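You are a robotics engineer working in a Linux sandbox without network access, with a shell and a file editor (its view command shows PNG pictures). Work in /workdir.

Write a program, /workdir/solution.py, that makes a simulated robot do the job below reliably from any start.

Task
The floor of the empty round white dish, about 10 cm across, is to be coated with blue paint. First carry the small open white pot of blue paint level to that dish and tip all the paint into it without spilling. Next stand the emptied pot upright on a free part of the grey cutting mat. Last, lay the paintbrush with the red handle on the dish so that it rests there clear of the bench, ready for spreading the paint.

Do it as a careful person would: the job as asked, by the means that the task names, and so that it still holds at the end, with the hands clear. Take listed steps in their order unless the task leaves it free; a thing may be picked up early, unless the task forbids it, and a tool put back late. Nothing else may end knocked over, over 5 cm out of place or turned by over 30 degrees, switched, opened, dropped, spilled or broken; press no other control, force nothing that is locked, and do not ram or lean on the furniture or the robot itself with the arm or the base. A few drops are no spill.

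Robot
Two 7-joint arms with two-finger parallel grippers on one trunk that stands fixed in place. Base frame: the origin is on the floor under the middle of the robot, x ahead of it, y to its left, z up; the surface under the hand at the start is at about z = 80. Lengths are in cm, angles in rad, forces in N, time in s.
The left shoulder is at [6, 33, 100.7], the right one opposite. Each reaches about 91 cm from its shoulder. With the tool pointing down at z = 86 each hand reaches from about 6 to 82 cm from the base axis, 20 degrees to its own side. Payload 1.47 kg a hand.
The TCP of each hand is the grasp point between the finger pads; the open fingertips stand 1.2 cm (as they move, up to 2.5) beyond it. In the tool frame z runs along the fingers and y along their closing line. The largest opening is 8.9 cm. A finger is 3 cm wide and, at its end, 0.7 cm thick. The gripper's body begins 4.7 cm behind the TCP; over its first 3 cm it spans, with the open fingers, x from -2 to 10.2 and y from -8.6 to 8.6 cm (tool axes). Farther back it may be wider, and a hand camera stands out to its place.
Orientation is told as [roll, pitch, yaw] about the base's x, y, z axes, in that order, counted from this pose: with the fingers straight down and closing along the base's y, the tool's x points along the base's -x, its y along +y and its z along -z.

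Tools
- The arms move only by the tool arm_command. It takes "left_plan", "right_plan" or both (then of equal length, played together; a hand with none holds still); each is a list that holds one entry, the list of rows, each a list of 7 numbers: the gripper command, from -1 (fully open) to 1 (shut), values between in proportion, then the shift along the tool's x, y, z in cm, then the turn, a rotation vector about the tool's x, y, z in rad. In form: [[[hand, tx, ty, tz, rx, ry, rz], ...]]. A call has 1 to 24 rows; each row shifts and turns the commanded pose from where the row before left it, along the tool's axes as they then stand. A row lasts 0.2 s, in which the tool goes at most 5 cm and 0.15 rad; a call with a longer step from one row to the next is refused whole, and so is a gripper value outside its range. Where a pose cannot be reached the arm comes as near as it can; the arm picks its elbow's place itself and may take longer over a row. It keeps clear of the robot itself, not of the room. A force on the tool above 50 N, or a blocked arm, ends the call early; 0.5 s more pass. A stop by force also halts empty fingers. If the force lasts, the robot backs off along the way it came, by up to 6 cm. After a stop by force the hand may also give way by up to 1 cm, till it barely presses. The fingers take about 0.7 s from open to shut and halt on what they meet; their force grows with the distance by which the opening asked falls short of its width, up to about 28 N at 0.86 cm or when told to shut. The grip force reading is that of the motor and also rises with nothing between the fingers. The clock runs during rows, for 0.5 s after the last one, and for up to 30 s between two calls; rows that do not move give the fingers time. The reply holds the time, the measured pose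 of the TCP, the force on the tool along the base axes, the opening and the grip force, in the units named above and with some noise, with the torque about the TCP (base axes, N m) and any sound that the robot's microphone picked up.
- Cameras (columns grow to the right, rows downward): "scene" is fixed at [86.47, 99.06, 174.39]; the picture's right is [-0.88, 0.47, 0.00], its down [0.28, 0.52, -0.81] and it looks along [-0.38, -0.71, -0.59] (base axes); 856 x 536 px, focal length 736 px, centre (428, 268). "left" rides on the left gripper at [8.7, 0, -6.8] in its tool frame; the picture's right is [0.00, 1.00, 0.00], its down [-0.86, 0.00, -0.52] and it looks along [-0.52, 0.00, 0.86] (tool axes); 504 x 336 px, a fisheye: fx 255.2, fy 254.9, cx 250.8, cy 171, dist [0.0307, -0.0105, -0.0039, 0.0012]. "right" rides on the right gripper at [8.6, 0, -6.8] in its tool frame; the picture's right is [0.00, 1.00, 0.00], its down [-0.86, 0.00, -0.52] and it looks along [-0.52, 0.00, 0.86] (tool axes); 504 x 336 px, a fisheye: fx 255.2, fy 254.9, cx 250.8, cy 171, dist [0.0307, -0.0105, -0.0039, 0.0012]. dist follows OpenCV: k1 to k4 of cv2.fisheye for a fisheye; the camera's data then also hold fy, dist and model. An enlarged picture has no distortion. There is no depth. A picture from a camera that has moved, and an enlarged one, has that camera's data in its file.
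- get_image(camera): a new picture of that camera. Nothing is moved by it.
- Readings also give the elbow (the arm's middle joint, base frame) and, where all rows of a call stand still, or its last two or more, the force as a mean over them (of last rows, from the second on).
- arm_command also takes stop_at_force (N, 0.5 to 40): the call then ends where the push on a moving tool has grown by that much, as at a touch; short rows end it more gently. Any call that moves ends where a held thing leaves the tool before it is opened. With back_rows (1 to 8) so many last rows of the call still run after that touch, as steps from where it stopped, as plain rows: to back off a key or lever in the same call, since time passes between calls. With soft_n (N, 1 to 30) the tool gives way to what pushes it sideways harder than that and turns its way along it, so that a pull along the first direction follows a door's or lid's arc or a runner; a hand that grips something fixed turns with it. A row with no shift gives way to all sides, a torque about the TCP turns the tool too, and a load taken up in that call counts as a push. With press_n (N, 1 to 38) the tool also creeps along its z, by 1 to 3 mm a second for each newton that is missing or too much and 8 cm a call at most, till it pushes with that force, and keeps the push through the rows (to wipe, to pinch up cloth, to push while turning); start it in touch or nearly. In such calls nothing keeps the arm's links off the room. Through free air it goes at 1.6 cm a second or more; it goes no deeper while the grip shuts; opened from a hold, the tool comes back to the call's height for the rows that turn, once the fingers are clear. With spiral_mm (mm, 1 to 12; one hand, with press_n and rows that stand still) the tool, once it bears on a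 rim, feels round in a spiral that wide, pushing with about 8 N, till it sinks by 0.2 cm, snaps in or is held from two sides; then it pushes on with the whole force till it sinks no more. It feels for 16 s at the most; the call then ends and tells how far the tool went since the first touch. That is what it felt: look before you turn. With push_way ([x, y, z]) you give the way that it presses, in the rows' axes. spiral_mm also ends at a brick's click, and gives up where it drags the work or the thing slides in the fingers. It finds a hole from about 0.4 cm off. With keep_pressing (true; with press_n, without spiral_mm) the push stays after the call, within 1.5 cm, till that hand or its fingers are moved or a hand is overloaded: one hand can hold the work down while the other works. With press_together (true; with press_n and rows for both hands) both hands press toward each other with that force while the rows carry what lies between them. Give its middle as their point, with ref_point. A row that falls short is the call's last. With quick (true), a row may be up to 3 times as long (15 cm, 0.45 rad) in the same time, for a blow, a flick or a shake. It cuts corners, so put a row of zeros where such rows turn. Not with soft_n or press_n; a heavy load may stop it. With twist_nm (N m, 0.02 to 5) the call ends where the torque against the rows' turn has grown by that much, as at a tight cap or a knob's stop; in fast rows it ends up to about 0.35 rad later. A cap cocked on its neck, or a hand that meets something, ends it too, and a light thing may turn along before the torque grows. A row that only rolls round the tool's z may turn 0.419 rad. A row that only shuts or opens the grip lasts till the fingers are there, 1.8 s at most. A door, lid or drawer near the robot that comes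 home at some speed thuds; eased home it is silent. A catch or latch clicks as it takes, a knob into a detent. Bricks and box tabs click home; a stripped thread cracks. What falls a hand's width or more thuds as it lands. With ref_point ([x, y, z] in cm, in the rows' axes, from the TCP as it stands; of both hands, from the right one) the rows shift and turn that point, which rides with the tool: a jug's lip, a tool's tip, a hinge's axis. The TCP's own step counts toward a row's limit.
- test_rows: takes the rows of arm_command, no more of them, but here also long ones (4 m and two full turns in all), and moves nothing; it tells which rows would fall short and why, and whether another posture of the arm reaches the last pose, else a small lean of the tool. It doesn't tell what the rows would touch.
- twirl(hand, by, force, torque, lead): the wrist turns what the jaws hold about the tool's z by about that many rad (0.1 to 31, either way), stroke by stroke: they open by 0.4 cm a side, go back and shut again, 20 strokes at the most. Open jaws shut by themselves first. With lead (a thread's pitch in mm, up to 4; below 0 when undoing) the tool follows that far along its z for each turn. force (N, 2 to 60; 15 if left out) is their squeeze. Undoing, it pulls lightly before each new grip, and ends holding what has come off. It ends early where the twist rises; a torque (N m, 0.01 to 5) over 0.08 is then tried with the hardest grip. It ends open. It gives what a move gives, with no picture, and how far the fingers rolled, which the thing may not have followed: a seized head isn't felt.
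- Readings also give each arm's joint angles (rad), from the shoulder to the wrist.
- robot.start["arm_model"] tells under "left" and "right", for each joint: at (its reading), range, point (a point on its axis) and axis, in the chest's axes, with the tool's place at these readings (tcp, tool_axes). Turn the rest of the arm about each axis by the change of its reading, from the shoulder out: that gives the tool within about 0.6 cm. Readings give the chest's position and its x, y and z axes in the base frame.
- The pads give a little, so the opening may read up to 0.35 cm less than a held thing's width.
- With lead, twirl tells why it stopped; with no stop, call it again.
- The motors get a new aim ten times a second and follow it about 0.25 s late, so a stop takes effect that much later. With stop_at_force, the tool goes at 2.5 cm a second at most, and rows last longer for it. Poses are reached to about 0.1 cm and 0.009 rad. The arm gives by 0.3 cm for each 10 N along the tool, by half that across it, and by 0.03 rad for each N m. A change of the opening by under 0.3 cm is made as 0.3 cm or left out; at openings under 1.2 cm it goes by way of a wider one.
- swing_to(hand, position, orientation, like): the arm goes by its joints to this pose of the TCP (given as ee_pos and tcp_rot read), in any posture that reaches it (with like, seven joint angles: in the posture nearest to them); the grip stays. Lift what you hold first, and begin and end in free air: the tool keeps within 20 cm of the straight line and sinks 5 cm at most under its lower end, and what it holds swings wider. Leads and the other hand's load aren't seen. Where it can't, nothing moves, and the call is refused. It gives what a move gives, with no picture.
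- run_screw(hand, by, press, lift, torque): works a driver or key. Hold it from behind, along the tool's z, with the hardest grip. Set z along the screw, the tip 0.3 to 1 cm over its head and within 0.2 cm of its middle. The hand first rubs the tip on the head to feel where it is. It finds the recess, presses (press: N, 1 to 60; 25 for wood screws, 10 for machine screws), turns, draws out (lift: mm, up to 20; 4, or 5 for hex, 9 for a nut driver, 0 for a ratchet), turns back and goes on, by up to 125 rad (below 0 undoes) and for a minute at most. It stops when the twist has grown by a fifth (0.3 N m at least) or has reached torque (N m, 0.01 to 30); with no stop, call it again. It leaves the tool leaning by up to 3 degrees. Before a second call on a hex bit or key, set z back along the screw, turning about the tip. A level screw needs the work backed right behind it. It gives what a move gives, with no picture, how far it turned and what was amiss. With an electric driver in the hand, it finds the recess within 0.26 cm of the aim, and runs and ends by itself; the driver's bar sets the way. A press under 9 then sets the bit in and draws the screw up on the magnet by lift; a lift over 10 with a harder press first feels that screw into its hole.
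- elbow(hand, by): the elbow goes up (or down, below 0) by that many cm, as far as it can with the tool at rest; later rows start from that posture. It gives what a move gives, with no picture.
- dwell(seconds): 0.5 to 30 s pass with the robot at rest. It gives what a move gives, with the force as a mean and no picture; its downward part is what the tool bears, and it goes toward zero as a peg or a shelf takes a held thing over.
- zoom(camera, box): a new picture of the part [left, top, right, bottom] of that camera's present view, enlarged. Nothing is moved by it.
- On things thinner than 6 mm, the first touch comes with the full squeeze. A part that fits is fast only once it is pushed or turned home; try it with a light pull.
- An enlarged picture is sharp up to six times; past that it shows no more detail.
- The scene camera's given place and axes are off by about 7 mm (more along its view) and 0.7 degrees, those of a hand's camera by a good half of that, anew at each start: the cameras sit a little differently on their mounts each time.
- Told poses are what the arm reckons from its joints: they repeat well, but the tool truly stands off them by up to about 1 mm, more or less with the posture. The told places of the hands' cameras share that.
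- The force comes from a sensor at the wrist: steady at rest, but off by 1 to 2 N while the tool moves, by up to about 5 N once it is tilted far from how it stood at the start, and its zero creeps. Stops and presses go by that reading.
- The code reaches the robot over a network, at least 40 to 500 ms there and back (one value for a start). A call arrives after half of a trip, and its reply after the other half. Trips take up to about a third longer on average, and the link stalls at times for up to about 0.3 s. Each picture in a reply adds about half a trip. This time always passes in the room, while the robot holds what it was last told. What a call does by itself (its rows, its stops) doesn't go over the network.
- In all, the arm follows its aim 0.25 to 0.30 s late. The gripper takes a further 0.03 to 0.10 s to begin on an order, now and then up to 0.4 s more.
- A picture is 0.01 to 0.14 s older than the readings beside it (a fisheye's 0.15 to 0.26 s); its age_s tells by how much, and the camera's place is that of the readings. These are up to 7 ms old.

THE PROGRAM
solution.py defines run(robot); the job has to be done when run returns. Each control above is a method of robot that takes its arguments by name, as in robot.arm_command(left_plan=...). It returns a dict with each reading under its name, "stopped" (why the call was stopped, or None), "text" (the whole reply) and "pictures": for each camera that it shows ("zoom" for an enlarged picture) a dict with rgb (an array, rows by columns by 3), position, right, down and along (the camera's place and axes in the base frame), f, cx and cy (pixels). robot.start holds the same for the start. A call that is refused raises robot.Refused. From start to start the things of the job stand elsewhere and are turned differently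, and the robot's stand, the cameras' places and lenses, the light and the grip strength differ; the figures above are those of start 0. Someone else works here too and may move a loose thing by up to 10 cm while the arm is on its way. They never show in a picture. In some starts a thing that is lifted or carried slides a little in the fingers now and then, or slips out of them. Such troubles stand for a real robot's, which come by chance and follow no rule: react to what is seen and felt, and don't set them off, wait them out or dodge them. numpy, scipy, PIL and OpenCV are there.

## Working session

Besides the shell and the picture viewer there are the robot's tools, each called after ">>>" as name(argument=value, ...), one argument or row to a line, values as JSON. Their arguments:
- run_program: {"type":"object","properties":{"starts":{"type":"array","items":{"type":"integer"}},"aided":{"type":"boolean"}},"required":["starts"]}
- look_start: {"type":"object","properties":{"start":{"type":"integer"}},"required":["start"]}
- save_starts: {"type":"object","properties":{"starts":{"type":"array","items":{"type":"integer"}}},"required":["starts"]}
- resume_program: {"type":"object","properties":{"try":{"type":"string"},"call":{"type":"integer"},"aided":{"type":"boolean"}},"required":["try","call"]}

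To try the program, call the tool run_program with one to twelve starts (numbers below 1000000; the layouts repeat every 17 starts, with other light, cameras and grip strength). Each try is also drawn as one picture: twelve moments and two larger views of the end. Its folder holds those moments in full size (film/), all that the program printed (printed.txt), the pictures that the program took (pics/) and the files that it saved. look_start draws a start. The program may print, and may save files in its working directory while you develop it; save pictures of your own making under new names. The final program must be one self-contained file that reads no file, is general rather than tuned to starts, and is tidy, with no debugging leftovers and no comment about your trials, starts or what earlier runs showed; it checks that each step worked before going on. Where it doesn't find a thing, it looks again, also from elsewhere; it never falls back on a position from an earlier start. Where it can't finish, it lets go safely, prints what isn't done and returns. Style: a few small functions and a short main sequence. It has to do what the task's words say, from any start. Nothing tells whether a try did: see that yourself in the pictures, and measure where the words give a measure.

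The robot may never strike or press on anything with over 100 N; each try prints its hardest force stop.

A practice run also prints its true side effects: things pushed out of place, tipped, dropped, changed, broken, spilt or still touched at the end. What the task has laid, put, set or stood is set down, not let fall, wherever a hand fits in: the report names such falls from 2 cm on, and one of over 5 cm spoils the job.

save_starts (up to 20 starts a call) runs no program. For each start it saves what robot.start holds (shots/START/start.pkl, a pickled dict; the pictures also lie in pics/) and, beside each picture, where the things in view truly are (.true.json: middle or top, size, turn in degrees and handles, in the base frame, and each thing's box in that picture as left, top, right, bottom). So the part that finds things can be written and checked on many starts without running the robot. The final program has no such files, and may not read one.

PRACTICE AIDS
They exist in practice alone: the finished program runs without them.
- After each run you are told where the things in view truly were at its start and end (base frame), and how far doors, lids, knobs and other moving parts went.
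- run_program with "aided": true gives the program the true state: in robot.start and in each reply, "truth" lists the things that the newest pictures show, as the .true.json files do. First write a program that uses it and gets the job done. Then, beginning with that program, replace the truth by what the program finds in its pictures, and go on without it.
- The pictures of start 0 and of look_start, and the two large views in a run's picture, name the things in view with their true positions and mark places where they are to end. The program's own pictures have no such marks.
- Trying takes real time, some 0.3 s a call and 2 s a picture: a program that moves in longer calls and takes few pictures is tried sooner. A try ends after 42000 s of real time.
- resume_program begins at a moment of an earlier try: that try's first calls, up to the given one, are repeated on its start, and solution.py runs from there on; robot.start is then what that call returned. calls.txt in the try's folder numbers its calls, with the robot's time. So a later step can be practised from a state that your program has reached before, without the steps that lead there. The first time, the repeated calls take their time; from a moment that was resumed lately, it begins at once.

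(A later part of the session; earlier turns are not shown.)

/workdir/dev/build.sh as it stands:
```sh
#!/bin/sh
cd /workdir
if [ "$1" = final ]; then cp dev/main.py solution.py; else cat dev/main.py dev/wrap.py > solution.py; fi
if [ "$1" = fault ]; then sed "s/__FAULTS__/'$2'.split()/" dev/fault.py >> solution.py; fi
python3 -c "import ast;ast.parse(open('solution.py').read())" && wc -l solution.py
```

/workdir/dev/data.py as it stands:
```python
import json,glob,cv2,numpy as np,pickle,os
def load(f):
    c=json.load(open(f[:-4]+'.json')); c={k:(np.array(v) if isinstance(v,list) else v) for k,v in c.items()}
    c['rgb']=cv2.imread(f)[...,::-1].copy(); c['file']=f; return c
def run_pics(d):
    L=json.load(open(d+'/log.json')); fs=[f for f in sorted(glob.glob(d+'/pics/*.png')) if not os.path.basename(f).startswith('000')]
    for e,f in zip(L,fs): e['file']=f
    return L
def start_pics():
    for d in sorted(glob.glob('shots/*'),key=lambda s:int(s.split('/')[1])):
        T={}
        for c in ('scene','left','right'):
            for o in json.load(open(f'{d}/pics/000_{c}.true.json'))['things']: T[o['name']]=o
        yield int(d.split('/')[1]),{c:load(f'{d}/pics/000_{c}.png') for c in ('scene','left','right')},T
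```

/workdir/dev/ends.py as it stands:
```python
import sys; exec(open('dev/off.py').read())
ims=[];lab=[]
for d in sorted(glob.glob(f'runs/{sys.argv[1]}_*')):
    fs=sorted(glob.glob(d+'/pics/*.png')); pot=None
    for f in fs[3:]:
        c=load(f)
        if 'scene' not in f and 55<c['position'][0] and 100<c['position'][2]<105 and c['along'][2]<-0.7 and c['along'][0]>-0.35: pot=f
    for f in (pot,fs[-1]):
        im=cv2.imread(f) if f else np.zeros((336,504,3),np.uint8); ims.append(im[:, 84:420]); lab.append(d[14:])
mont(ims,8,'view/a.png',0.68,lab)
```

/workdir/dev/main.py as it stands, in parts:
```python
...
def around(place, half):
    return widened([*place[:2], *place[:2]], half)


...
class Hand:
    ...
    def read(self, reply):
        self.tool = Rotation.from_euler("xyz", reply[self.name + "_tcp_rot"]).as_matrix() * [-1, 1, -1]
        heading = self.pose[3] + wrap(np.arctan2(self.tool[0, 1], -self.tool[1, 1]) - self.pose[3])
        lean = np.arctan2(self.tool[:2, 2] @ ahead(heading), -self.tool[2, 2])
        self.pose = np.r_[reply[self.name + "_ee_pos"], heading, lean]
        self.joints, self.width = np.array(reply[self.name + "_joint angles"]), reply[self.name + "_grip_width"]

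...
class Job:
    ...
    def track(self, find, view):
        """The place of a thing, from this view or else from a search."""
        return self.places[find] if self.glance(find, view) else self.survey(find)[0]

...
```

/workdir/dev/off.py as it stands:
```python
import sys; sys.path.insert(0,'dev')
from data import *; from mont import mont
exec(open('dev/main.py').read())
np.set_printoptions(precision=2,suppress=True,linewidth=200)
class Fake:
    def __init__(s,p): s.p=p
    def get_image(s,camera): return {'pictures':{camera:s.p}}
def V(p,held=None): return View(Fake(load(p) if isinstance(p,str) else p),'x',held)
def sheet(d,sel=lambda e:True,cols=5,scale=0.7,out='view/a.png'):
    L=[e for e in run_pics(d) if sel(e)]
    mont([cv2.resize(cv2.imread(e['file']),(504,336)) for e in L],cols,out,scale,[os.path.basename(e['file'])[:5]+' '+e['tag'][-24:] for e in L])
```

```bash
cd /workdir; cat dev/main.py | sed -n 360,720p
```

```text
        rows = 3 + int(max(np.linalg.norm(change[:3]) / 2.8, np.linalg.norm(change[3:]) / 0.087) / speed)
        shares = (1 - np.cos(np.linspace(0, np.pi, rows + 1)[1:])) / 2
        return self.play(self.pose + np.outer(shares, change), **guard)

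    def rise(self, z):
        if self.pose[2] < z - 0.2:
            self.go(up(self.pose, z - self.pose[2]), 0.5)

    def swing(self, goal):
        """Bring the empty hand to a pose high over the bench, with the arm in its elbow-up posture."""
        self.rise(BENCH + 18)
        for _ in range(3):
            try:
                reply = self.robot.swing_to(hand=self.name, position=goal[:3].tolist(),
                                            orientation=[0.0, float(goal[4]), float(wrap(goal[3] + np.pi))],
                                            like=self.arm.posture(goal).tolist())
            except self.robot.Refused:
                self.go((self.pose + goal) / 2)
            else:
                self.pose = goal
                self.read(reply)
                break
        self.go(goal)

    def park(self):
        """Take the empty hand out of the way, to where its camera looks over the bench."""
        if not self.parked:
            self.swing(self.at((32, 52 * self.side), BENCH + 30, -1.7 * self.side, 1.1))
            self.parked = True

    def jaws(self, opening, step=9.0):
        """Change the opening, by at most step a row."""
        openings = np.r_[np.linspace(self.width, opening, int(abs(opening - self.width) / step) + 2)[1:], opening]
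        self.opening = opening
        self.read(self.robot.arm_command(**self.plan([self.pose] * len(openings), openings)))

    def touch(self, goal, beyond=1.2):
        """Come down to a pose and at most so far beyond; True if something is felt on the way."""
        self.go(up(goal, 0.8), 0.2, stop_at_force=4)
        return self.go(up(goal, -beyond), 0.05, stop_at_force=2.5)

    def take(self, opening, low, high):
        """Shut the fingers gently on a thing that is between low and high wide."""
        self.jaws(opening, 0.4)
        if not low < self.width < high:
            raise Mishap("the fingers did not close on the thing")
        self.taken = self.pose

    def put(self, goal):
        """Set the held thing down at about this pose, let go and rise clear of it."""
        if not self.touch(goal):
            raise Mishap("nothing was felt under the held thing")
        self.taken = None
        self.jaws(self.width + 3, 0.5)
        self.rise(self.pose[2] + 9)

    def back_off(self):
        """Put back what the hand holds, open it and draw it back to where it sees the place."""
        if self.taken is not None:
            lift = max(self.pose[2] - self.taken[2], CARRY) + 0.5
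            self.go(np.r_[self.pose[:2], self.taken[2] + lift, self.pose[3], self.taken[4]], 0.3)
            self.go(up(self.taken, lift), 0.4)
            self.put(self.taken)
        if self.pose[2] < BENCH + 14:
            self.jaws(min(self.width + 3, OPEN), 0.5)
            self.rise(BENCH + 14)
            self.go(self.pose - np.r_[6 * self.tool[:, 2], 0, 0])


# The job

class Job:
    """The robot's hands, and the places where things were last seen."""

    def __init__(self, robot):
        self.robot, self.hands = robot, [Hand(robot, "right"), Hand(robot, "left")]
        self.places, self.poured = {}, False

    def views(self):
        """Sets of pictures: first without moving, then from other places."""
        yield [hand.view() for hand in self.hands]
        free = [hand for hand in self.hands if hand.taken is None]
        for hand in free:
            hand.park()
        yield [hand.view() for hand in free]
        yield [View(self.robot, "scene")]
        for hand, y in itertools.product(free if len(free) > 1 else [], (25, 0)):
            hand.swing(hand.at((36, y * hand.side), BENCH + 34, -2.4 * hand.side))
            view = hand.view()
            hand.park()
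            yield [view]

    def survey(self, *finders):
        """Search the whole bench for some things and return their places."""
        best = {find: (0, None) for find in finders}
        for views in self.views():
            for find, view in itertools.product([find for find in finders if best[find][0] <= 0], views):
                sight = find(view, MAT_AREA if find is find_spot else WORK_AREA)
                best[find] = max(best[find], sight, key=lambda sight: sight[0])
            if all(score > 0 for score, _ in best.values()):
                self.places.update({find: place for find, (_, place) in best.items()})
                return [place for _, place in best.values()]
        raise Mishap("not found: " + ", ".join(find.__name__[5:] for find in finders if best[find][0] <= 0))

    def glance(self, find, view):
        """Whether a thing is seen about where it last was; right there, a weak match will do."""
        score, place = find(view, around(self.places[find], 1.5))
        sights = [(0, None), (score + 0.12, place), find(view, around(self.places[find], 12))]
        _, place = max(sights, key=lambda sight: sight[0])
        if place is not None:
            self.places[find] = place
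        return place is not None

    def track(self, find, view):
        """The place of a thing, from this view or else from a search."""
        return self.places[find] if self.glance(find, view) else self.survey(find)[0]

    def holder(self):
        return next((hand for hand in self.hands if hand.taken is not None), None)

    def send(self, options):
        """Of some (hand, way) pairs, take the most comfortable one and bring that hand to its way's start."""
        comforts = [hand.arm.follow(hand.arm.posture(way[0]), way)[1] for hand, way in options]
        for hand, way in (options[i] for i in np.argsort(comforts)[::-1][:8] if comforts[i] > -0.3):
            self.hands[1 - self.hands.index(hand)].park()
            hand.swing(way[0])
            if hand.can(way[1:]):
                return hand, way
        raise Mishap("no hand can get there")


def home_in(job, hand, find, goal, heights):
    """Come down on a thing in stages, aiming anew at each; returns the last aim."""
    for height in heights:
        hand.go(up(goal, height), 0.6)
        if not job.glance(find, hand.view()) or gap(job.places[find], goal) > 1.5 + height / 4:
            raise Mishap("the thing is not where it was seen")
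        x, y, *direction = job.places[find]
        goal = np.r_[x, y, goal[2], goal[3] + (wrap(2 * (direction[0] - goal[3])) / 2 if direction else 0), goal[4]]
        hand.go(up(goal, height), 0.6)
    return goal


def pour_pose(dish, heading, tilt, slide=(0, 0, 0)):
    """The pose that holds the pot's lip low over the middle of the dish, and the camera off the bench."""
    lip = Rotation.from_euler("yz", [tilt, heading]).apply(np.add([POT_R, 0, POT_H - SIDE_GRASP], slide))
    clearance = np.interp(tilt, [0, 0.5], [2.5, 0.6])
    height = BENCH + DISH_H + clearance + POT_H * max(np.cos(tilt), 0)
    pose = np.r_[np.r_[dish + 0.3 * ahead(heading), height] - lip, heading, SIDE_LEAN - tilt]
    pose[2] = max(pose[2], BENCH + 2 - axes(pose)[2] @ CAMERA_CORNER)
    return pose


def pour_ways(hand, dish, held, slide=(0, 0, 0)):
    """Ways to tip the pot over the dish, heading to the same side as in the pose held."""
    headings = [hand.at(dish, 0, np.copysign(turn, hand.turn(held)))[3] for turn in POUR_TURNS]
    return [[pour_pose(dish, heading, tilt, slide) for tilt in np.linspace(0, FULL_TILT, 5)] for heading in headings]


def stand_ways(hand, spot, held):
    """Ways to bring the pot, gripped in the pose held, over its spot."""
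    return [[hand.at(spot, held[2] + CARRY, np.copysign(turn, hand.turn(held)), held[4])] for turn in STAND_TURNS]


def take_pot(job, find, grasps, onward, goal):
    """Grip the pot with the (height, turn, lean) that keeps off the dish and best suits the onward ways."""
    options = []
    for hand, (height, turn, lean), sense in itertools.product(job.hands, grasps, (1, -1)):
        grasp = hand.at(job.places[find], BENCH + height, sense * turn, lean)
        outline = grasp[:3] + GRIPPER_OUTLINE @ axes(grasp).T
        if all(gap(corner, job.places[find_dish]) > DISH_R + 3 or corner[2] > BENCH + DISH_H + 2 for corner in outline):
            options += [(hand, [up(grasp, 14), grasp, *way]) for way in onward(hand, goal, grasp)]
    hand, way = job.send(options)
    hand.jaws(OPEN)
    grasp = home_in(job, hand, find, way[1], (14, 5))
    if hand.go(grasp, 0.6, stop_at_force=6):
        raise Mishap("the fingers met something")
    if find is find_full_pot:
        home_in(job, hand, find, grasp, [0])
    hand.jaws(2 * POT_R + 1, 1)
    hand.take(2 * POT_R - 1, 2 * POT_R - 0.5, 2 * POT_R + 0.4)
    return hand


def carry_to_dish(job, hand, dish):
    """Carry the full pot level till the dish is seen right under it; returns that place and the pot's slide."""
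    seated = held_paint(hand, hand.view())
    hand.go(up(hand.pose, CARRY), 0.25)
    for _ in range(TRIES):
        view, score = hand.view(), 0
        slide = held_paint(hand, view) - seated
        if np.linalg.norm(slide) > MOST_SLIDE:
            raise Mishap("the pot has slid too far in the fingers")
        if gap(hand.pose, dish) < DISH_R:
            score, place = find_dish_under_pot(view, around(dish, 2.5))
            dish = place if score > 0 else job.survey(find_dish)[0]
        goal = hand.choose(pour_ways(hand, dish, hand.pose, slide))[0]
        distance = gap(goal, hand.pose)
        if distance > 15:
            goal += (hand.pose - goal) * 11 / distance
        else:
            hand.rise(goal[2])
        hand.go(goal, 0.45)
        if score > 0 and distance < 1.5:
            return dish, slide
    raise Mishap("the dish is not seen under the pot")


def tip_out(job, hand, dish, slide):
    """Tip the pot slowly about its lip, let it drain, right it and draw it back to show the dish."""
    path = [pour_pose(dish, hand.pose[3], tilt, slide) for tilt in np.linspace(0, FULL_TILT, 73)]
    hand.play(path[1:])
    job.robot.dwell(seconds=3)
    job.poured, job.places[find_painted_dish] = True, dish
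    hand.play([up(pose, lift) for pose, lift in zip(path[-4::-3], np.sin(np.linspace(0, np.pi, 24)))])
    hand.go(forward(hand.pose, -4.5), 0.6)


def pour_paint(job):
    if job.poured:
        job.survey(find_painted_dish)
        return
    _, dish, _ = job.survey(find_full_pot, find_dish, find_spot)
    hand = take_pot(job, find_full_pot, [(SIDE_GRASP, turn, SIDE_LEAN) for turn in POUR_TURNS], pour_ways, dish)
    tip_out(job, hand, *carry_to_dish(job, hand, dish))
    view = hand.view()
    if holds_paint(hand, view):
        job.poured = False
        raise Mishap("paint is left in the pot")
    job.track(find_painted_dish, view)


def stand_pot(job):
    hand, spot = job.holder(), job.places[find_spot]
    if hand is None:
        pot, dish = job.survey(find_empty_pot, find_dish)
        height, lean = (SIDE_GRASP + MAT - BENCH, SIDE_LEAN) if gap(pot, dish) > 15 else (TOP_GRASP, 0)
        hand = take_pot(job, find_empty_pot, [(height, turn, lean) for turn in STAND_TURNS], stand_ways, spot)
        hand.go(up(hand.pose, CARRY), 0.25)
    goal, = hand.choose(stand_ways(hand, spot, hand.taken))
    if goal[4] > SIDE_LEAN / 2:
        hand.go(forward(goal, -15.5), 0.6)
        goal, = hand.choose(stand_ways(hand, job.track(find_spot, hand.view()), hand.taken))
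    hand.go(goal, 0.6)
    hand.put(up(goal, -CARRY))
    if find_empty_pot(hand.view(), around(goal, 2))[0] <= 0:
        raise Mishap("the pot does not stand where it was put")


def shift_to_circle(pose, centre, radius):
    """The shortest shift along a pose's heading that ends on a circle; infinite if the line misses it."""
    along, across = np.array([ahead(pose[3]), ahead(pose[3] + np.pi / 2)]) @ (centre - pose[:2])
    return along - np.copysign(np.sqrt(radius ** 2 - across ** 2), along) if abs(across) < radius else np.inf


def reach_brush(job):
    """Bring a hand over the brush; returns it and the pose in which its fingertips straddle the middle."""
    brush, dish = job.survey(find_brush, find_painted_dish)
    options = []
    for hand, flip in itertools.product(job.hands, (0, np.pi)):
        turn = wrap(brush[2] + flip - hand.at(brush, 0, 0)[3])
        grasp = hand.at(brush, BENCH + FINGERTIP, turn)
        options.append((hand, [up(grasp, 16), grasp, hand.at(dish, grasp[2] + DISH_H, turn)]))
    hand, way = job.send(options)
    hand.jaws(3.5)
    return hand, home_in(job, hand, find_brush, way[1], (16, 8))


def pinch_brush(hand, middle, raised, dish):
    """Pinch the brush clear of the dish or, if it lies on it, on the rim; returns how far off its middle."""
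    shift, beyond = shift_to_circle(middle, dish, DISH_R + 3.2) if gap(middle, dish) < DISH_R + 3.2 else 0, 1.2
    if abs(shift) > 4.5 and abs(shift_to_circle(raised, dish, DISH_R)) < 7:
        middle, shift, beyond = raised, shift_to_circle(raised, dish, DISH_R), 0.05
    hand.go(up(forward(middle, shift), 3), 0.6)
    hand.touch(forward(middle, shift), beyond)
    hand.take(0, 0.3, 0.85)
    return shift


def put_across(job, hand, shift):
    """Carry the brush, held so far ahead of its middle, to the dish and lay it across the rim."""
    dish, z = job.places[find_painted_dish], max(BENCH + FINGERTIP + CARRY, hand.pose[2] + DISH_H + 0.5)
    hand.go(up(hand.pose, z - hand.pose[2]), 0.25)
    for _ in range(TRIES):
        hand.go(hand.at(dish, z, hand.turn(hand.taken)), 0.6)
        dish = job.track(find_painted_dish, hand.view())
        if gap(dish, hand.pose) < 1:
            break
    goal = forward(np.r_[dish, z, hand.pose[3:]], shift)
    hand.go(goal, 0.6)
    hand.put(up(goal, BENCH + FINGERTIP + DISH_H - z))
    hand.go(forward(hand.pose, -shift))


def see_at_rim(job, hand):
    """Where the middle of the brush under the hand is if it lies at the height of the rim, and the dish."""
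    view = hand.view()
    job.glance(find_painted_dish, view)
    score, brush = find_handle(view, around(hand.pose, 6), BENCH + DISH_H)
    return brush[:2] if score > 0 else np.full(2, np.nan), job.places[find_painted_dish]


def lay_brush(job):
    hand, middle = reach_brush(job)
    brush, dish = see_at_rim(job, hand)
    if not gap(brush, dish) < 2.5:
        put_across(job, hand, pinch_brush(hand, middle, np.r_[brush, up(middle, DISH_H)[2:]], dish))
        if not gap(*see_at_rim(job, hand)) < 2.5:
            raise Mishap("the brush does not lie across the dish")


def clear_hands(job):
    for hand in job.hands:
        hand.back_off()
        hand.park()


def succeeds(job, step):
    """Do a step; after a mishap, back off and begin it anew from what is then seen."""
    for attempt in range(TRIES):
        try:
            for hand in job.hands if attempt else []:
                hand.back_off()
            step(job)
            return True
        except (Mishap, job.robot.Refused) as mishap:
            print(f"{step.__name__}: {mishap}")
    return False


def run(robot):
    job = Job(robot)
    steps = [pour_paint, stand_pot, lay_brush]
    while steps and succeeds(job, steps[0]):
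        steps.pop(0)
    succeeds(job, clear_hands)
    print("Not done: " + ", ".join(step.__name__ for step in steps) if steps else "Done.")
```

```bash
cd /workdir; diff runs/017_start107/solution.py dev/main.py; python3 - <<'E'
s=open('dev/main.py').read()
old=s[s.index('        score, place = find(view, around(self.places[find], 1.5))\n'):s.index('    def track(self')]
new='''        (score, place), wide = (find(view, around(self.places[find], half)) for half in (1.5, 12))
        sights = [sight for sight in ((score + 0.12, place), wide) if sight[0] > 0 and sight[1] is not None]
        if sights:
            self.places[find] = max(sights, key=lambda sight: sight[0])[1]
        return bool(sights)

'''
open('dev/main.py','w').write(s.replace(old,new))
E
dev/build.sh final
```

```text
224,226c224,227
< def holds_paint(view, place, z):
<     """Whether the patch of a vessel that is seen round this place is blue."""
<     return np.mean(view.sample(grid(around(place, 1.2), z, 0.1))[0] > 0.68) > 0.5
---
> def holds_paint(hand, view):
>     """Whether the inside of the level pot in the hand is blue."""
>     cool = view.sample(grid(around(hand.pose, 1.2), hand.pose[2] + POT_H - SIDE_GRASP, 0.1))[0]
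>     return np.mean(cool > 0.68) > 0.5
465,466c466,469
<         (score, place), (nearby_score, nearby) = (find(view, around(self.places[find], half)) for half in (1.5, 12))
<         if place is not None and score + 0.12 > max(nearby_score, 0):
---
>         score, place = find(view, around(self.places[find], 1.5))
>         sights = [(0, None), (score + 0.12, place), find(view, around(self.places[find], 12))]
>         _, place = max(sights, key=lambda sight: sight[0])
>         if place is not None:
468,472c471
<         elif nearby_score > 0:
<             self.places[find] = nearby
<         else:
<             return False
<         return True
---
>         return place is not None
568a568,577
> def tip_out(job, hand, dish, slide):
>     """Tip the pot slowly about its lip, let it drain, right it and draw it back to show the dish."""
>     path = [pour_pose(dish, hand.pose[3], tilt, slide) for tilt in np.linspace(0, FULL_TILT, 73)]
>     hand.play(path[1:])
>     job.robot.dwell(seconds=3)
>     job.poured, job.places[find_painted_dish] = True, dish
>     hand.play([up(pose, lift) for pose, lift in zip(path[-4::-3], np.sin(np.linspace(0, np.pi, 24)))])
>     hand.go(forward(hand.pose, -4.5), 0.6)
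> 
> 
570a580
>         job.survey(find_painted_dish)
574,580c584,586
<     dish, slide = carry_to_dish(job, hand, dish)
<     path = [pour_pose(dish, hand.pose[3], tilt, slide) for tilt in np.linspace(0, FULL_TILT, 73)]
<     hand.play(path[1:])
<     job.robot.dwell(seconds=3)
<     job.poured = True
<     hand.play([up(pose, lift) for pose, lift in zip(path[-4::-3], np.sin(np.linspace(0, np.pi, 24)))])
<     if holds_paint(hand.view(), hand.pose, hand.pose[2] + POT_H - SIDE_GRASP):
---
>     tip_out(job, hand, *carry_to_dish(job, hand, dish))
>     view = hand.view()
>     if holds_paint(hand, view):
582a589
>     job.track(find_painted_dish, view)
665a673
>         hand.back_off()
671c679
<     for _ in range(TRIES):
---
>     for attempt in range(TRIES):
672a681,682
>             for hand in job.hands if attempt else []:
>                 hand.back_off()
677,681d686
<         for hand in job.hands:
<             try:
<                 hand.back_off()
<             except (Mishap, job.robot.Refused) as mishap:
<                 print(f"backing off: {mishap}")
695 solution.py
```

>>> run_program(
  starts=[119,120,121,122,123,124,125,126,127,128,129,130],
)

```text
start 119: the program ran to its end; ended at 147 s after 81 calls; force stops 0; side effects: none; picture: runs/018_start119/film.png
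truly, at the start (base frame, cm): blue paint pot middle [37.5, -29.5, 82.0], turned -106.0 degrees; white dish middle [25.4, 5.4, 81.2], turned 12.0 degrees; cutting mat top [64.0, -5.0, 80.2], turned -90.0 degrees; red paintbrush middle [30.2, 30.6, 80.3], turned 122.0 degrees; steel rule middle [63.5, -15.0, 80.2], turned -90.0 degrees; lilac tape piece middle [61.2, -33.1, 80.7], its own corners [[59.0, -31.4, 81.3], [59.1, -35.0, 81.2], [63.6, -34.8, 80.6], [63.4, -31.2, 80.6]], 100% lying open
truly, at the end (base frame, cm): blue paint pot middle [55.7, -20.9, 82.2], turned -57.0 degrees; white dish middle [25.4, 5.4, 81.2], turned 12.0 degrees; cutting mat top [64.0, -5.0, 80.2], turned -90.0 degrees; red paintbrush middle [25.4, 5.1, 82.8], turned 116.0 degrees; airbrush trigger middle [71.0, -50.8, 94.3], slid to -0.0 (shut 0.0, open 0.4); lilac tape piece middle [61.1, -42.8, 80.7], its own corners [[58.9, -41.1, 81.3], [59.0, -44.7, 81.3], [63.5, -44.5, 80.6], [63.3, -40.9, 80.6]], 100% lying open; airbrush power button middle [68.6, -51.4, 86.6], slid to -0.0 (shut 0.0, open 0.2); lilac tape piece middle [61.3, -38.0, 80.7], its own corners [[59.3, -36.1, 81.2], [59.0, -39.7, 81.3], [63.5, -40.0, 80.6], [63.7, -36.4, 80.6]], 100% lying open; mixer power button middle [67.3, 53.2, 84.2], slid to -0.0 (shut 0.0, open 0.2)
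truly, parts that move: mixer power button slides from 0 (shut) to 2 (open) mm: -0 at the start, -0 to -0 on the way, -0 at the end; airbrush trigger slides from 0 (shut) to 4 (open) mm: -0 at the start, -0 to -0 on the way, -0 at the end; tweezers leg turns from 4 (shut) to 0 (open) degrees: 4.2 at the start, 4.2 to 4.2 on the way, 4.2 at the end; airbrush power button slides from 0 (shut) to 2 (open) mm: -0 at the start, -0 to -0 on the way, -0 at the end
Done.

start 120: the program ran to its end; ended at 172 s after 88 calls; force stops 0; side effects: none; picture: runs/018_start120/film.png
truly, at the start (base frame, cm): blue paint pot middle [37.4, -23.5, 82.0], turned -49.0 degrees; white dish middle [50.1, -3.2, 81.2], turned 179.0 degrees; cutting mat top [74.0, 0.0, 80.2], turned -90.0 degrees; red paintbrush middle [47.9, 44.7, 80.3], turned 171.0 degrees
truly, at the end (base frame, cm): blue paint pot middle [66.7, -14.8, 82.2], turned -6.0 degrees; white dish middle [50.1, -3.2, 81.2], turned 179.0 degrees; cutting mat top [74.0, 0.0, 80.2], turned -90.0 degrees; red paintbrush middle [50.5, -3.8, 82.8], turned 117.0 degrees
truly, parts that move: tweezers leg turns from 4 (shut) to 0 (open) degrees: 4.2 at the start, 4.2 to 4.2 on the way, 4.2 at the end; holder arm turns from -100 (shut) to 100 (open) degrees: 0 at the start, 0 to 0 on the way, 0 at the end; mixer power button slides from 0 (shut) to 2 (open) mm: -0 at the start, -0 to -0 on the way, -0 at the end
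Done.

start 121: the program ran to its end; ended at 158 s after 83 calls; force stops 0; side effects: none; picture: runs/018_start121/film.png
truly, at the start (base frame, cm): blue paint pot middle [47.0, -24.9, 82.0], turned 105.0 degrees; white dish middle [30.9, -11.9, 81.2], turned -138.0 degrees; cutting mat top [69.0, 0.0, 80.2], turned -90.0 degrees; red paintbrush middle [41.3, 16.2, 80.3], turned 77.0 degrees
truly, at the end (base frame, cm): blue paint pot middle [61.3, -16.3, 82.2], turned 62.0 degrees; white dish middle [30.9, -11.9, 81.2], turned -138.0 degrees; cutting mat top [69.0, 0.0, 80.2], turned -90.0 degrees; red paintbrush middle [30.9, -11.6, 82.7], turned 42.0 degrees
truly, parts that move: airbrush trigger slides from 0 (shut) to 4 (open) mm: -0 at the start, -0 to -0 on the way, -0 at the end; tweezers leg turns from 4 (shut) to 0 (open) degrees: 4.2 at the start, 4.2 to 4.2 on the way, 4.2 at the end
Done.

start 122: the program ran to its end; ended at 194 s after 107 calls; force stops 0; side effects: none; picture: runs/018_start122/film.png
truly, at the start (base frame, cm): blue paint pot middle [34.7, -3.3, 82.0], turned 68.0 degrees; white dish middle [36.6, 13.3, 81.2], turned 26.0 degrees; cutting mat top [74.0, 5.0, 80.2], turned -90.0 degrees; red paintbrush middle [42.5, 29.2, 80.3], turned 116.0 degrees
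truly, at the end (base frame, cm): blue paint pot middle [66.8, -11.0, 82.2], turned 47.0 degrees; white dish middle [36.6, 13.3, 81.2], turned 26.0 degrees; cutting mat top [74.0, 5.0, 80.2], turned -90.0 degrees; red paintbrush middle [37.0, 12.8, 82.8], turned 89.0 degrees
truly, parts that move: tweezers leg turns from 4 (shut) to 0 (open) degrees: 4.2 at the start, 4.2 to 4.2 on the way, 4.2 at the end; airbrush power button slides from 0 (shut) to 2 (open) mm: -0 at the start, -0 to -0 on the way, -0 at the end; airbrush trigger slides from 0 (shut) to 4 (open) mm: -0 at the start, -0 to -0 on the way, -0 at the end; holder arm turns from -100 (shut) to 100 (open) degrees: 0 at the start, 0 to 0 on the way, 0 at the end
stand_pot: the thing slipped out of the fingers
Done.

start 123: the program ran to its end; ended at 153 s after 87 calls; force stops 0; side effects: none; picture: runs/018_start123/film.png
truly, at the start (base frame, cm): blue paint pot middle [41.5, -10.1, 82.0], turned 36.0 degrees; white dish middle [31.4, 8.4, 81.2], turned -143.0 degrees; cutting mat top [69.0, 0.0, 80.2], turned -90.0 degrees; red paintbrush middle [51.3, 31.4, 80.3], turned 25.0 degrees; steel rule middle [68.5, -10.0, 80.2], turned -90.0 degrees
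truly, at the end (base frame, cm): blue paint pot middle [61.2, -15.3, 82.2], turned 93.0 degrees; white dish middle [31.4, 8.4, 81.2], turned -143.0 degrees; cutting mat top [69.0, 0.0, 80.2], turned -90.0 degrees; red paintbrush middle [31.2, 8.3, 82.8], turned -18.0 degrees
truly, parts that move: tweezers leg turns from 4 (shut) to 0 (open) degrees: 4.2 at the start, 4.2 to 4.2 on the way, 4.2 at the end; holder arm turns from -100 (shut) to 100 (open) degrees: 0 at the start, 0 to 0 on the way, 0 at the end; mixer power button slides from 0 (shut) to 2 (open) mm: -0 at the start, -0 to -0 on the way, -0 at the end; holder clip turns from 0 (shut) to 26 (open) degrees: -0 at the start, -0 to -0 on the way, -0 at the end
Done.

start 124: the program ran to its end; ended at 176 s after 87 calls; force stops 0; side effects: none; picture: runs/018_start124/film.png
truly, at the start (base frame, cm): blue paint pot middle [34.9, -11.9, 82.0], turned -43.0 degrees; white dish middle [33.9, 20.7, 81.2], turned -36.0 degrees; cutting mat top [69.0, 0.0, 80.2], turned -90.0 degrees; red paintbrush middle [38.3, 40.9, 80.3], turned -14.0 degrees
truly, at the end (base frame, cm): blue paint pot middle [61.9, -15.1, 82.2], turned -9.0 degrees; white dish middle [33.9, 20.7, 81.2], turned -36.0 degrees; cutting mat top [69.0, 0.0, 80.2], turned -90.0 degrees; red paintbrush middle [33.5, 20.8, 82.8], turned -51.0 degrees
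truly, parts that move: tweezers leg turns from 4 (shut) to 0 (open) degrees: 4.2 at the start, 4.2 to 4.2 on the way, 4.2 at the end; mixer power button slides from 0 (shut) to 2 (open) mm: -0 at the start, -0 to -0 on the way, -0 at the end
Done.

start 125: the program ran to its end; ended at 185 s after 107 calls; force stops 0; side effects: none; picture: runs/018_start125/film.png
truly, at the start (base frame, cm): blue paint pot middle [30.4, -25.1, 82.0], turned -98.0 degrees; white dish middle [40.6, 2.9, 81.2], turned -80.0 degrees; cutting mat top [69.0, -5.0, 80.2], turned -90.0 degrees; red paintbrush middle [51.5, 16.6, 80.3], turned -91.0 degrees; steel rule middle [68.5, -15.0, 80.2], turned -90.0 degrees
truly, at the end (base frame, cm): blue paint pot middle [61.1, -21.3, 82.2], turned -78.0 degrees; white dish middle [40.6, 2.9, 81.2], turned -80.0 degrees; cutting mat top [69.0, -5.0, 80.2], turned -90.0 degrees; red paintbrush middle [41.2, 2.9, 82.8], turned -112.0 degrees
truly, parts that move: holder arm turns from -100 (shut) to 100 (open) degrees: 0 at the start, 0 to 0 on the way, 0 at the end; tweezers leg turns from 4 (shut) to 0 (open) degrees: 4.2 at the start, 4.2 to 4.2 on the way, 4.2 at the end; holder clip turns from 0 (shut) to 26 (open) degrees: -0 at the start, -0 to -0 on the way, -0 at the end; mixer power button slides from 0 (shut) to 2 (open) mm: -0 at the start, -0 to -0 on the way, -0 at the end
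stand_pot: the thing slipped out of the fingers
Done.

start 126: the program ran to its end; ended at 140 s after 83 calls; force stops 0; side effects: none; picture: runs/018_start126/film.png
truly, at the start (base frame, cm): blue paint pot middle [44.7, -19.7, 82.0], turned -166.0 degrees; white dish middle [32.1, -15.8, 81.2], turned -46.0 degrees; cutting mat top [69.0, -5.0, 80.2], turned -90.0 degrees; red paintbrush middle [45.7, 14.6, 80.3], turned 52.0 degrees
truly, at the end (base frame, cm): blue paint pot middle [61.2, -21.2, 82.2], turned 143.0 degrees; white dish middle [32.1, -15.8, 81.2], turned -46.0 degrees; cutting mat top [69.0, -5.0, 80.2], turned -90.0 degrees; red paintbrush middle [31.9, -16.2, 82.8], turned 15.0 degrees
truly, parts that move: tweezers leg turns from 4 (shut) to 0 (open) degrees: 4.2 at the start, 4.2 to 4.2 on the way, 4.2 at the end; airbrush trigger slides from 0 (shut) to 4 (open) mm: -0 at the start, -0 to -0 on the way, -0 at the end; holder arm turns from -100 (shut) to 100 (open) degrees: 0 at the start, 0 to 0 on the way, 0 at the end
Done.

start 127: the program ran to its end; ended at 149 s after 84 calls; force stops 0; side effects: none; picture: runs/018_start127/film.png
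truly, at the start (base frame, cm): blue paint pot middle [29.4, -31.7, 82.0], turned -155.0 degrees; white dish middle [27.9, -9.0, 81.2], turned -112.0 degrees; cutting mat top [64.0, 0.0, 80.2], turned -90.0 degrees; red paintbrush middle [34.3, 41.3, 80.3], turned -145.0 degrees; lilac tape piece middle [61.2, -28.1, 80.7], its own corners [[59.0, -26.4, 81.3], [59.1, -30.0, 81.2], [63.6, -29.8, 80.6], [63.4, -26.2, 80.6]], 100% lying open; lilac tape piece middle [61.3, -33.0, 80.7], its own corners [[59.3, -31.1, 81.2], [59.0, -34.7, 81.3], [63.5, -35.0, 80.6], [63.7, -31.4, 80.6]], 100% lying open; lilac tape piece middle [61.1, -37.8, 80.7], its own corners [[58.9, -36.1, 81.3], [59.0, -39.7, 81.3], [63.5, -39.5, 80.6], [63.3, -35.9, 80.6]], 100% lying open; steel rule middle [63.5, -10.0, 80.2], turned -90.0 degrees; airbrush trigger middle [71.0, -45.8, 94.3], slid to -0.0 (shut 0.0, open 0.4); model torpedo middle [67.2, 3.2, 80.6], turned -77.0 degrees; white tile top [68.5, -32.8, 80.6], turned -90.0 degrees
truly, at the end (base frame, cm): blue paint pot middle [56.0, -16.3, 82.2], turned 159.0 degrees; white dish middle [27.9, -9.0, 81.2], turned -112.0 degrees; cutting mat top [64.0, 0.0, 80.2], turned -90.0 degrees; red paintbrush middle [28.6, -9.1, 82.8], turned 136.0 degrees; airbrush trigger middle [71.0, -45.8, 94.3], slid to -0.0 (shut 0.0, open 0.4); lilac tape piece middle [61.1, -37.8, 80.7], its own corners [[58.9, -36.1, 81.3], [59.0, -39.7, 81.3], [63.5, -39.5, 80.6], [63.3, -35.9, 80.6]], 100% lying open; airbrush power button middle [68.6, -46.4, 86.6], slid to -0.0 (shut 0.0, open 0.2)
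truly, parts that move: airbrush trigger slides from 0 (shut) to 4 (open) mm: -0 at the start, -0 to -0 on the way, -0 at the end; airbrush power button slides from 0 (shut) to 2 (open) mm: -0 at the start, -0 to -0 on the way, -0 at the end; mixer power button slides from 0 (shut) to 2 (open) mm: -0 at the start, -0 to -0 on the way, -0 at the end; tweezers leg turns from 4 (shut) to 0 (open) degrees: 4.2 at the start, 4.2 to 4.2 on the way, 4.2 at the end
Done.

start 128: the program ran to its end; ended at 142 s after 81 calls; force stops 0; side effects: none; picture: runs/018_start128/film.png
truly, at the start (base frame, cm): blue paint pot middle [29.4, -10.1, 82.0], turned -129.0 degrees; white dish middle [42.9, -6.8, 81.2], turned 120.0 degrees; cutting mat top [69.0, 5.0, 80.2], turned -90.0 degrees; red paintbrush middle [47.7, 25.5, 80.3], turned -98.0 degrees
truly, at the end (base frame, cm): blue paint pot middle [60.9, -11.9, 82.2], turned -86.0 degrees; white dish middle [42.9, -6.8, 81.2], turned 120.0 degrees; cutting mat top [69.0, 5.0, 80.2], turned -90.0 degrees; red paintbrush middle [43.6, -6.7, 82.8], turned -134.0 degrees
truly, parts that move: tweezers leg turns from 4 (shut) to 0 (open) degrees: 4.2 at the start, 4.2 to 4.2 on the way, 4.2 at the end; holder arm turns from -100 (shut) to 100 (open) degrees: 0 at the start, 0 to 0 on the way, 0 at the end; holder clip turns from 0 (shut) to 26 (open) degrees: -0 at the start, -0 to -0 on the way, -0 at the end
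Done.

start 129: the program ran to its end; ended at 146 s after 85 calls; force stops 0; side effects: none; picture: runs/018_start129/film.png
truly, at the start (base frame, cm): blue paint pot middle [32.4, -20.2, 82.0], turned -101.0 degrees; white dish middle [46.9, -7.6, 81.2], turned 0.0 degrees; cutting mat top [69.0, -5.0, 80.2], turned -90.0 degrees; red paintbrush middle [44.7, 26.0, 80.3], turned -112.0 degrees
truly, at the end (base frame, cm): blue paint pot middle [61.5, -21.0, 82.2], turned -62.0 degrees; white dish middle [46.9, -7.6, 81.2], turned 0.0 degrees; cutting mat top [69.0, -5.0, 80.2], turned -90.0 degrees; red paintbrush middle [47.2, -7.4, 82.8], turned -145.0 degrees
truly, parts that move: tweezers leg turns from 4 (shut) to 0 (open) degrees: 4.2 at the start, 4.2 to 4.2 on the way, 4.2 at the end; holder arm turns from -100 (shut) to 100 (open) degrees: 0 at the start, 0 to 0 on the way, 0 at the end; mixer power button slides from 0 (shut) to 2 (open) mm: -0 at the start, -0 to -0 on the way, -0 at the end
Done.

start 130: the program ran to its end; ended at 147 s after 85 calls; force stops 0; side effects: none; picture: runs/018_start130/film.png
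truly, at the start (base frame, cm): blue paint pot middle [48.5, -36.9, 82.0], turned 161.0 degrees; white dish middle [32.1, -14.8, 81.2], turned 20.0 degrees; cutting mat top [69.0, 0.0, 80.2], turned -90.0 degrees; red paintbrush middle [45.3, 1.7, 80.3], turned 97.0 degrees
truly, at the end (base frame, cm): blue paint pot middle [61.5, -16.3, 82.2], turned 163.0 degrees; white dish middle [32.1, -14.8, 81.2], turned 20.0 degrees; cutting mat top [69.0, 0.0, 80.2], turned -90.0 degrees; red paintbrush middle [32.3, -15.5, 82.8], turned 73.0 degrees
truly, parts that move: airbrush trigger slides from 0 (shut) to 4 (open) mm: -0 at the start, -0 to -0 on the way, -0 at the end; tweezers leg turns from 4 (shut) to 0 (open) degrees: 4.2 at the start, 4.2 to 4.2 on the way, 4.2 at the end; airbrush power button slides from 0 (shut) to 2 (open) mm: -0 at the start, -0 to -0 on the way, -0 at the end
Done.
```

```bash
cd /workdir; python3 dev/ends.py 018
```

```text
(no output)
```

View /workdir/view/a.png

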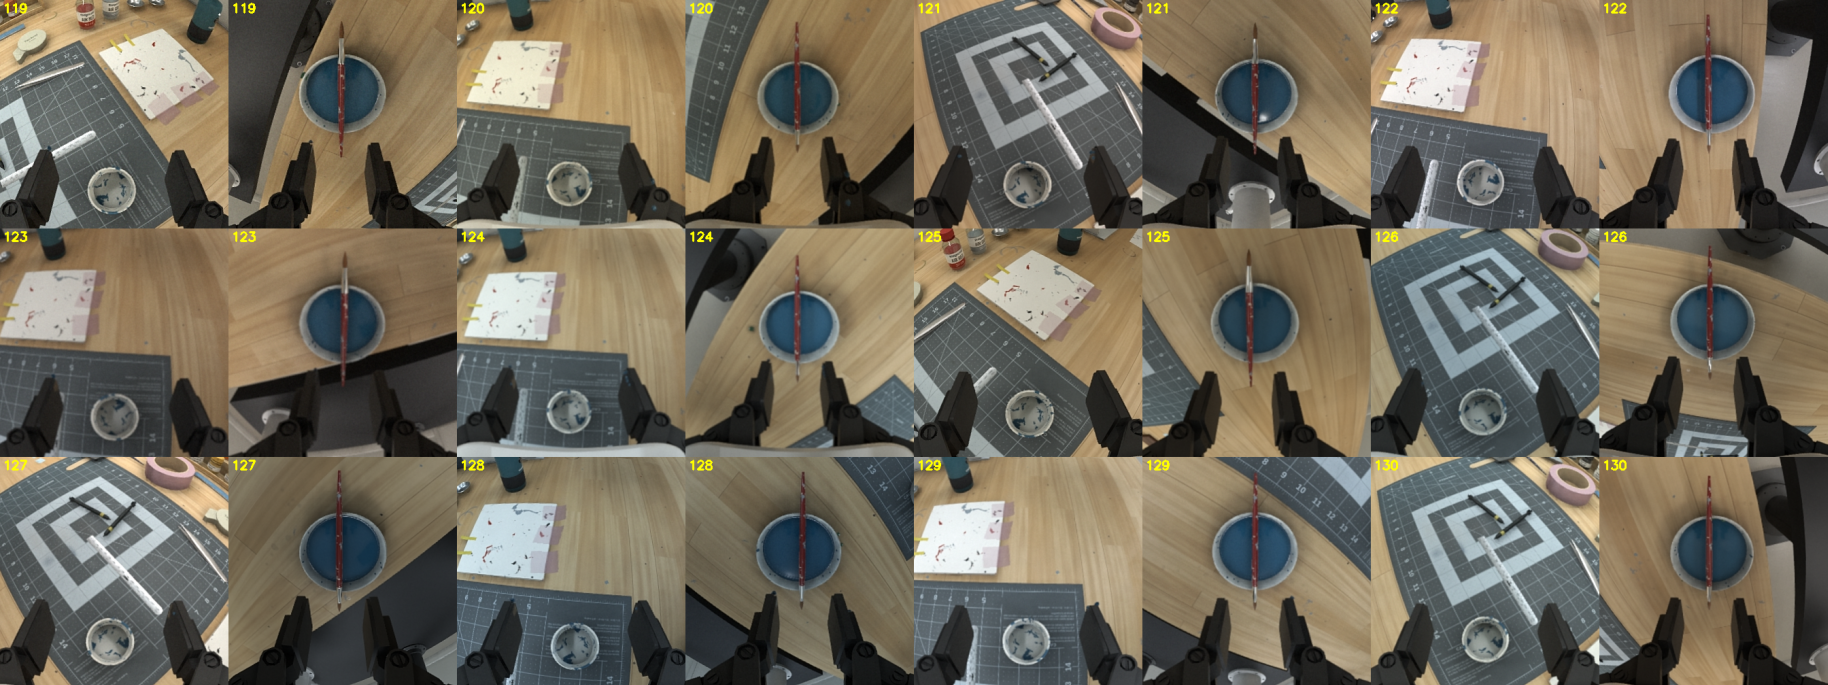

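```bash
cd /workdir; cat dev/off.py | head -60; ls runs/018_start124/pics | head -80
```

```text
import sys; sys.path.insert(0,'dev')
from data import *; from mont import mont
exec(open('dev/main.py').read())
np.set_printoptions(precision=2,suppress=True,linewidth=200)
class Fake:
    def __init__(s,p): s.p=p
    def get_image(s,camera): return {'pictures':{camera:s.p}}
def V(p,held=None): return View(Fake(load(p) if isinstance(p,str) else p),'x',held)
def sheet(d,sel=lambda e:True,cols=5,scale=0.7,out='view/a.png'):
    L=[e for e in run_pics(d) if sel(e)]
    mont([cv2.resize(cv2.imread(e['file']),(504,336)) for e in L],cols,out,scale,[os.path.basename(e['file'])[:5]+' '+e['tag'][-24:] for e in L])
000_left.json
000_left.png
000_right.json
000_right.png
000_scene.json
000_scene.png
001_right.json
001_right.png
002_left.json
002_left.png
012_left.json
012_left.png
016_left.json
016_left.png
021_left.json
021_left.png
026_left.json
026_left.png
029_left.json
029_left.png
033_left.json
033_left.png
038_left.json
038_left.png
051_left.json
051_left.png
055_left.json
055_left.png
064_left.json
064_left.png
065_right.json
065_right.png
066_left.json
066_left.png
071_right.json
071_right.png
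072_left.json
072_left.png
079_left.json
079_left.png
083_left.json
083_left.png
085_left.json
085_left.png
094_left.json
094_left.png
097_left.json
097_left.png
105_left.json
105_left.png
```

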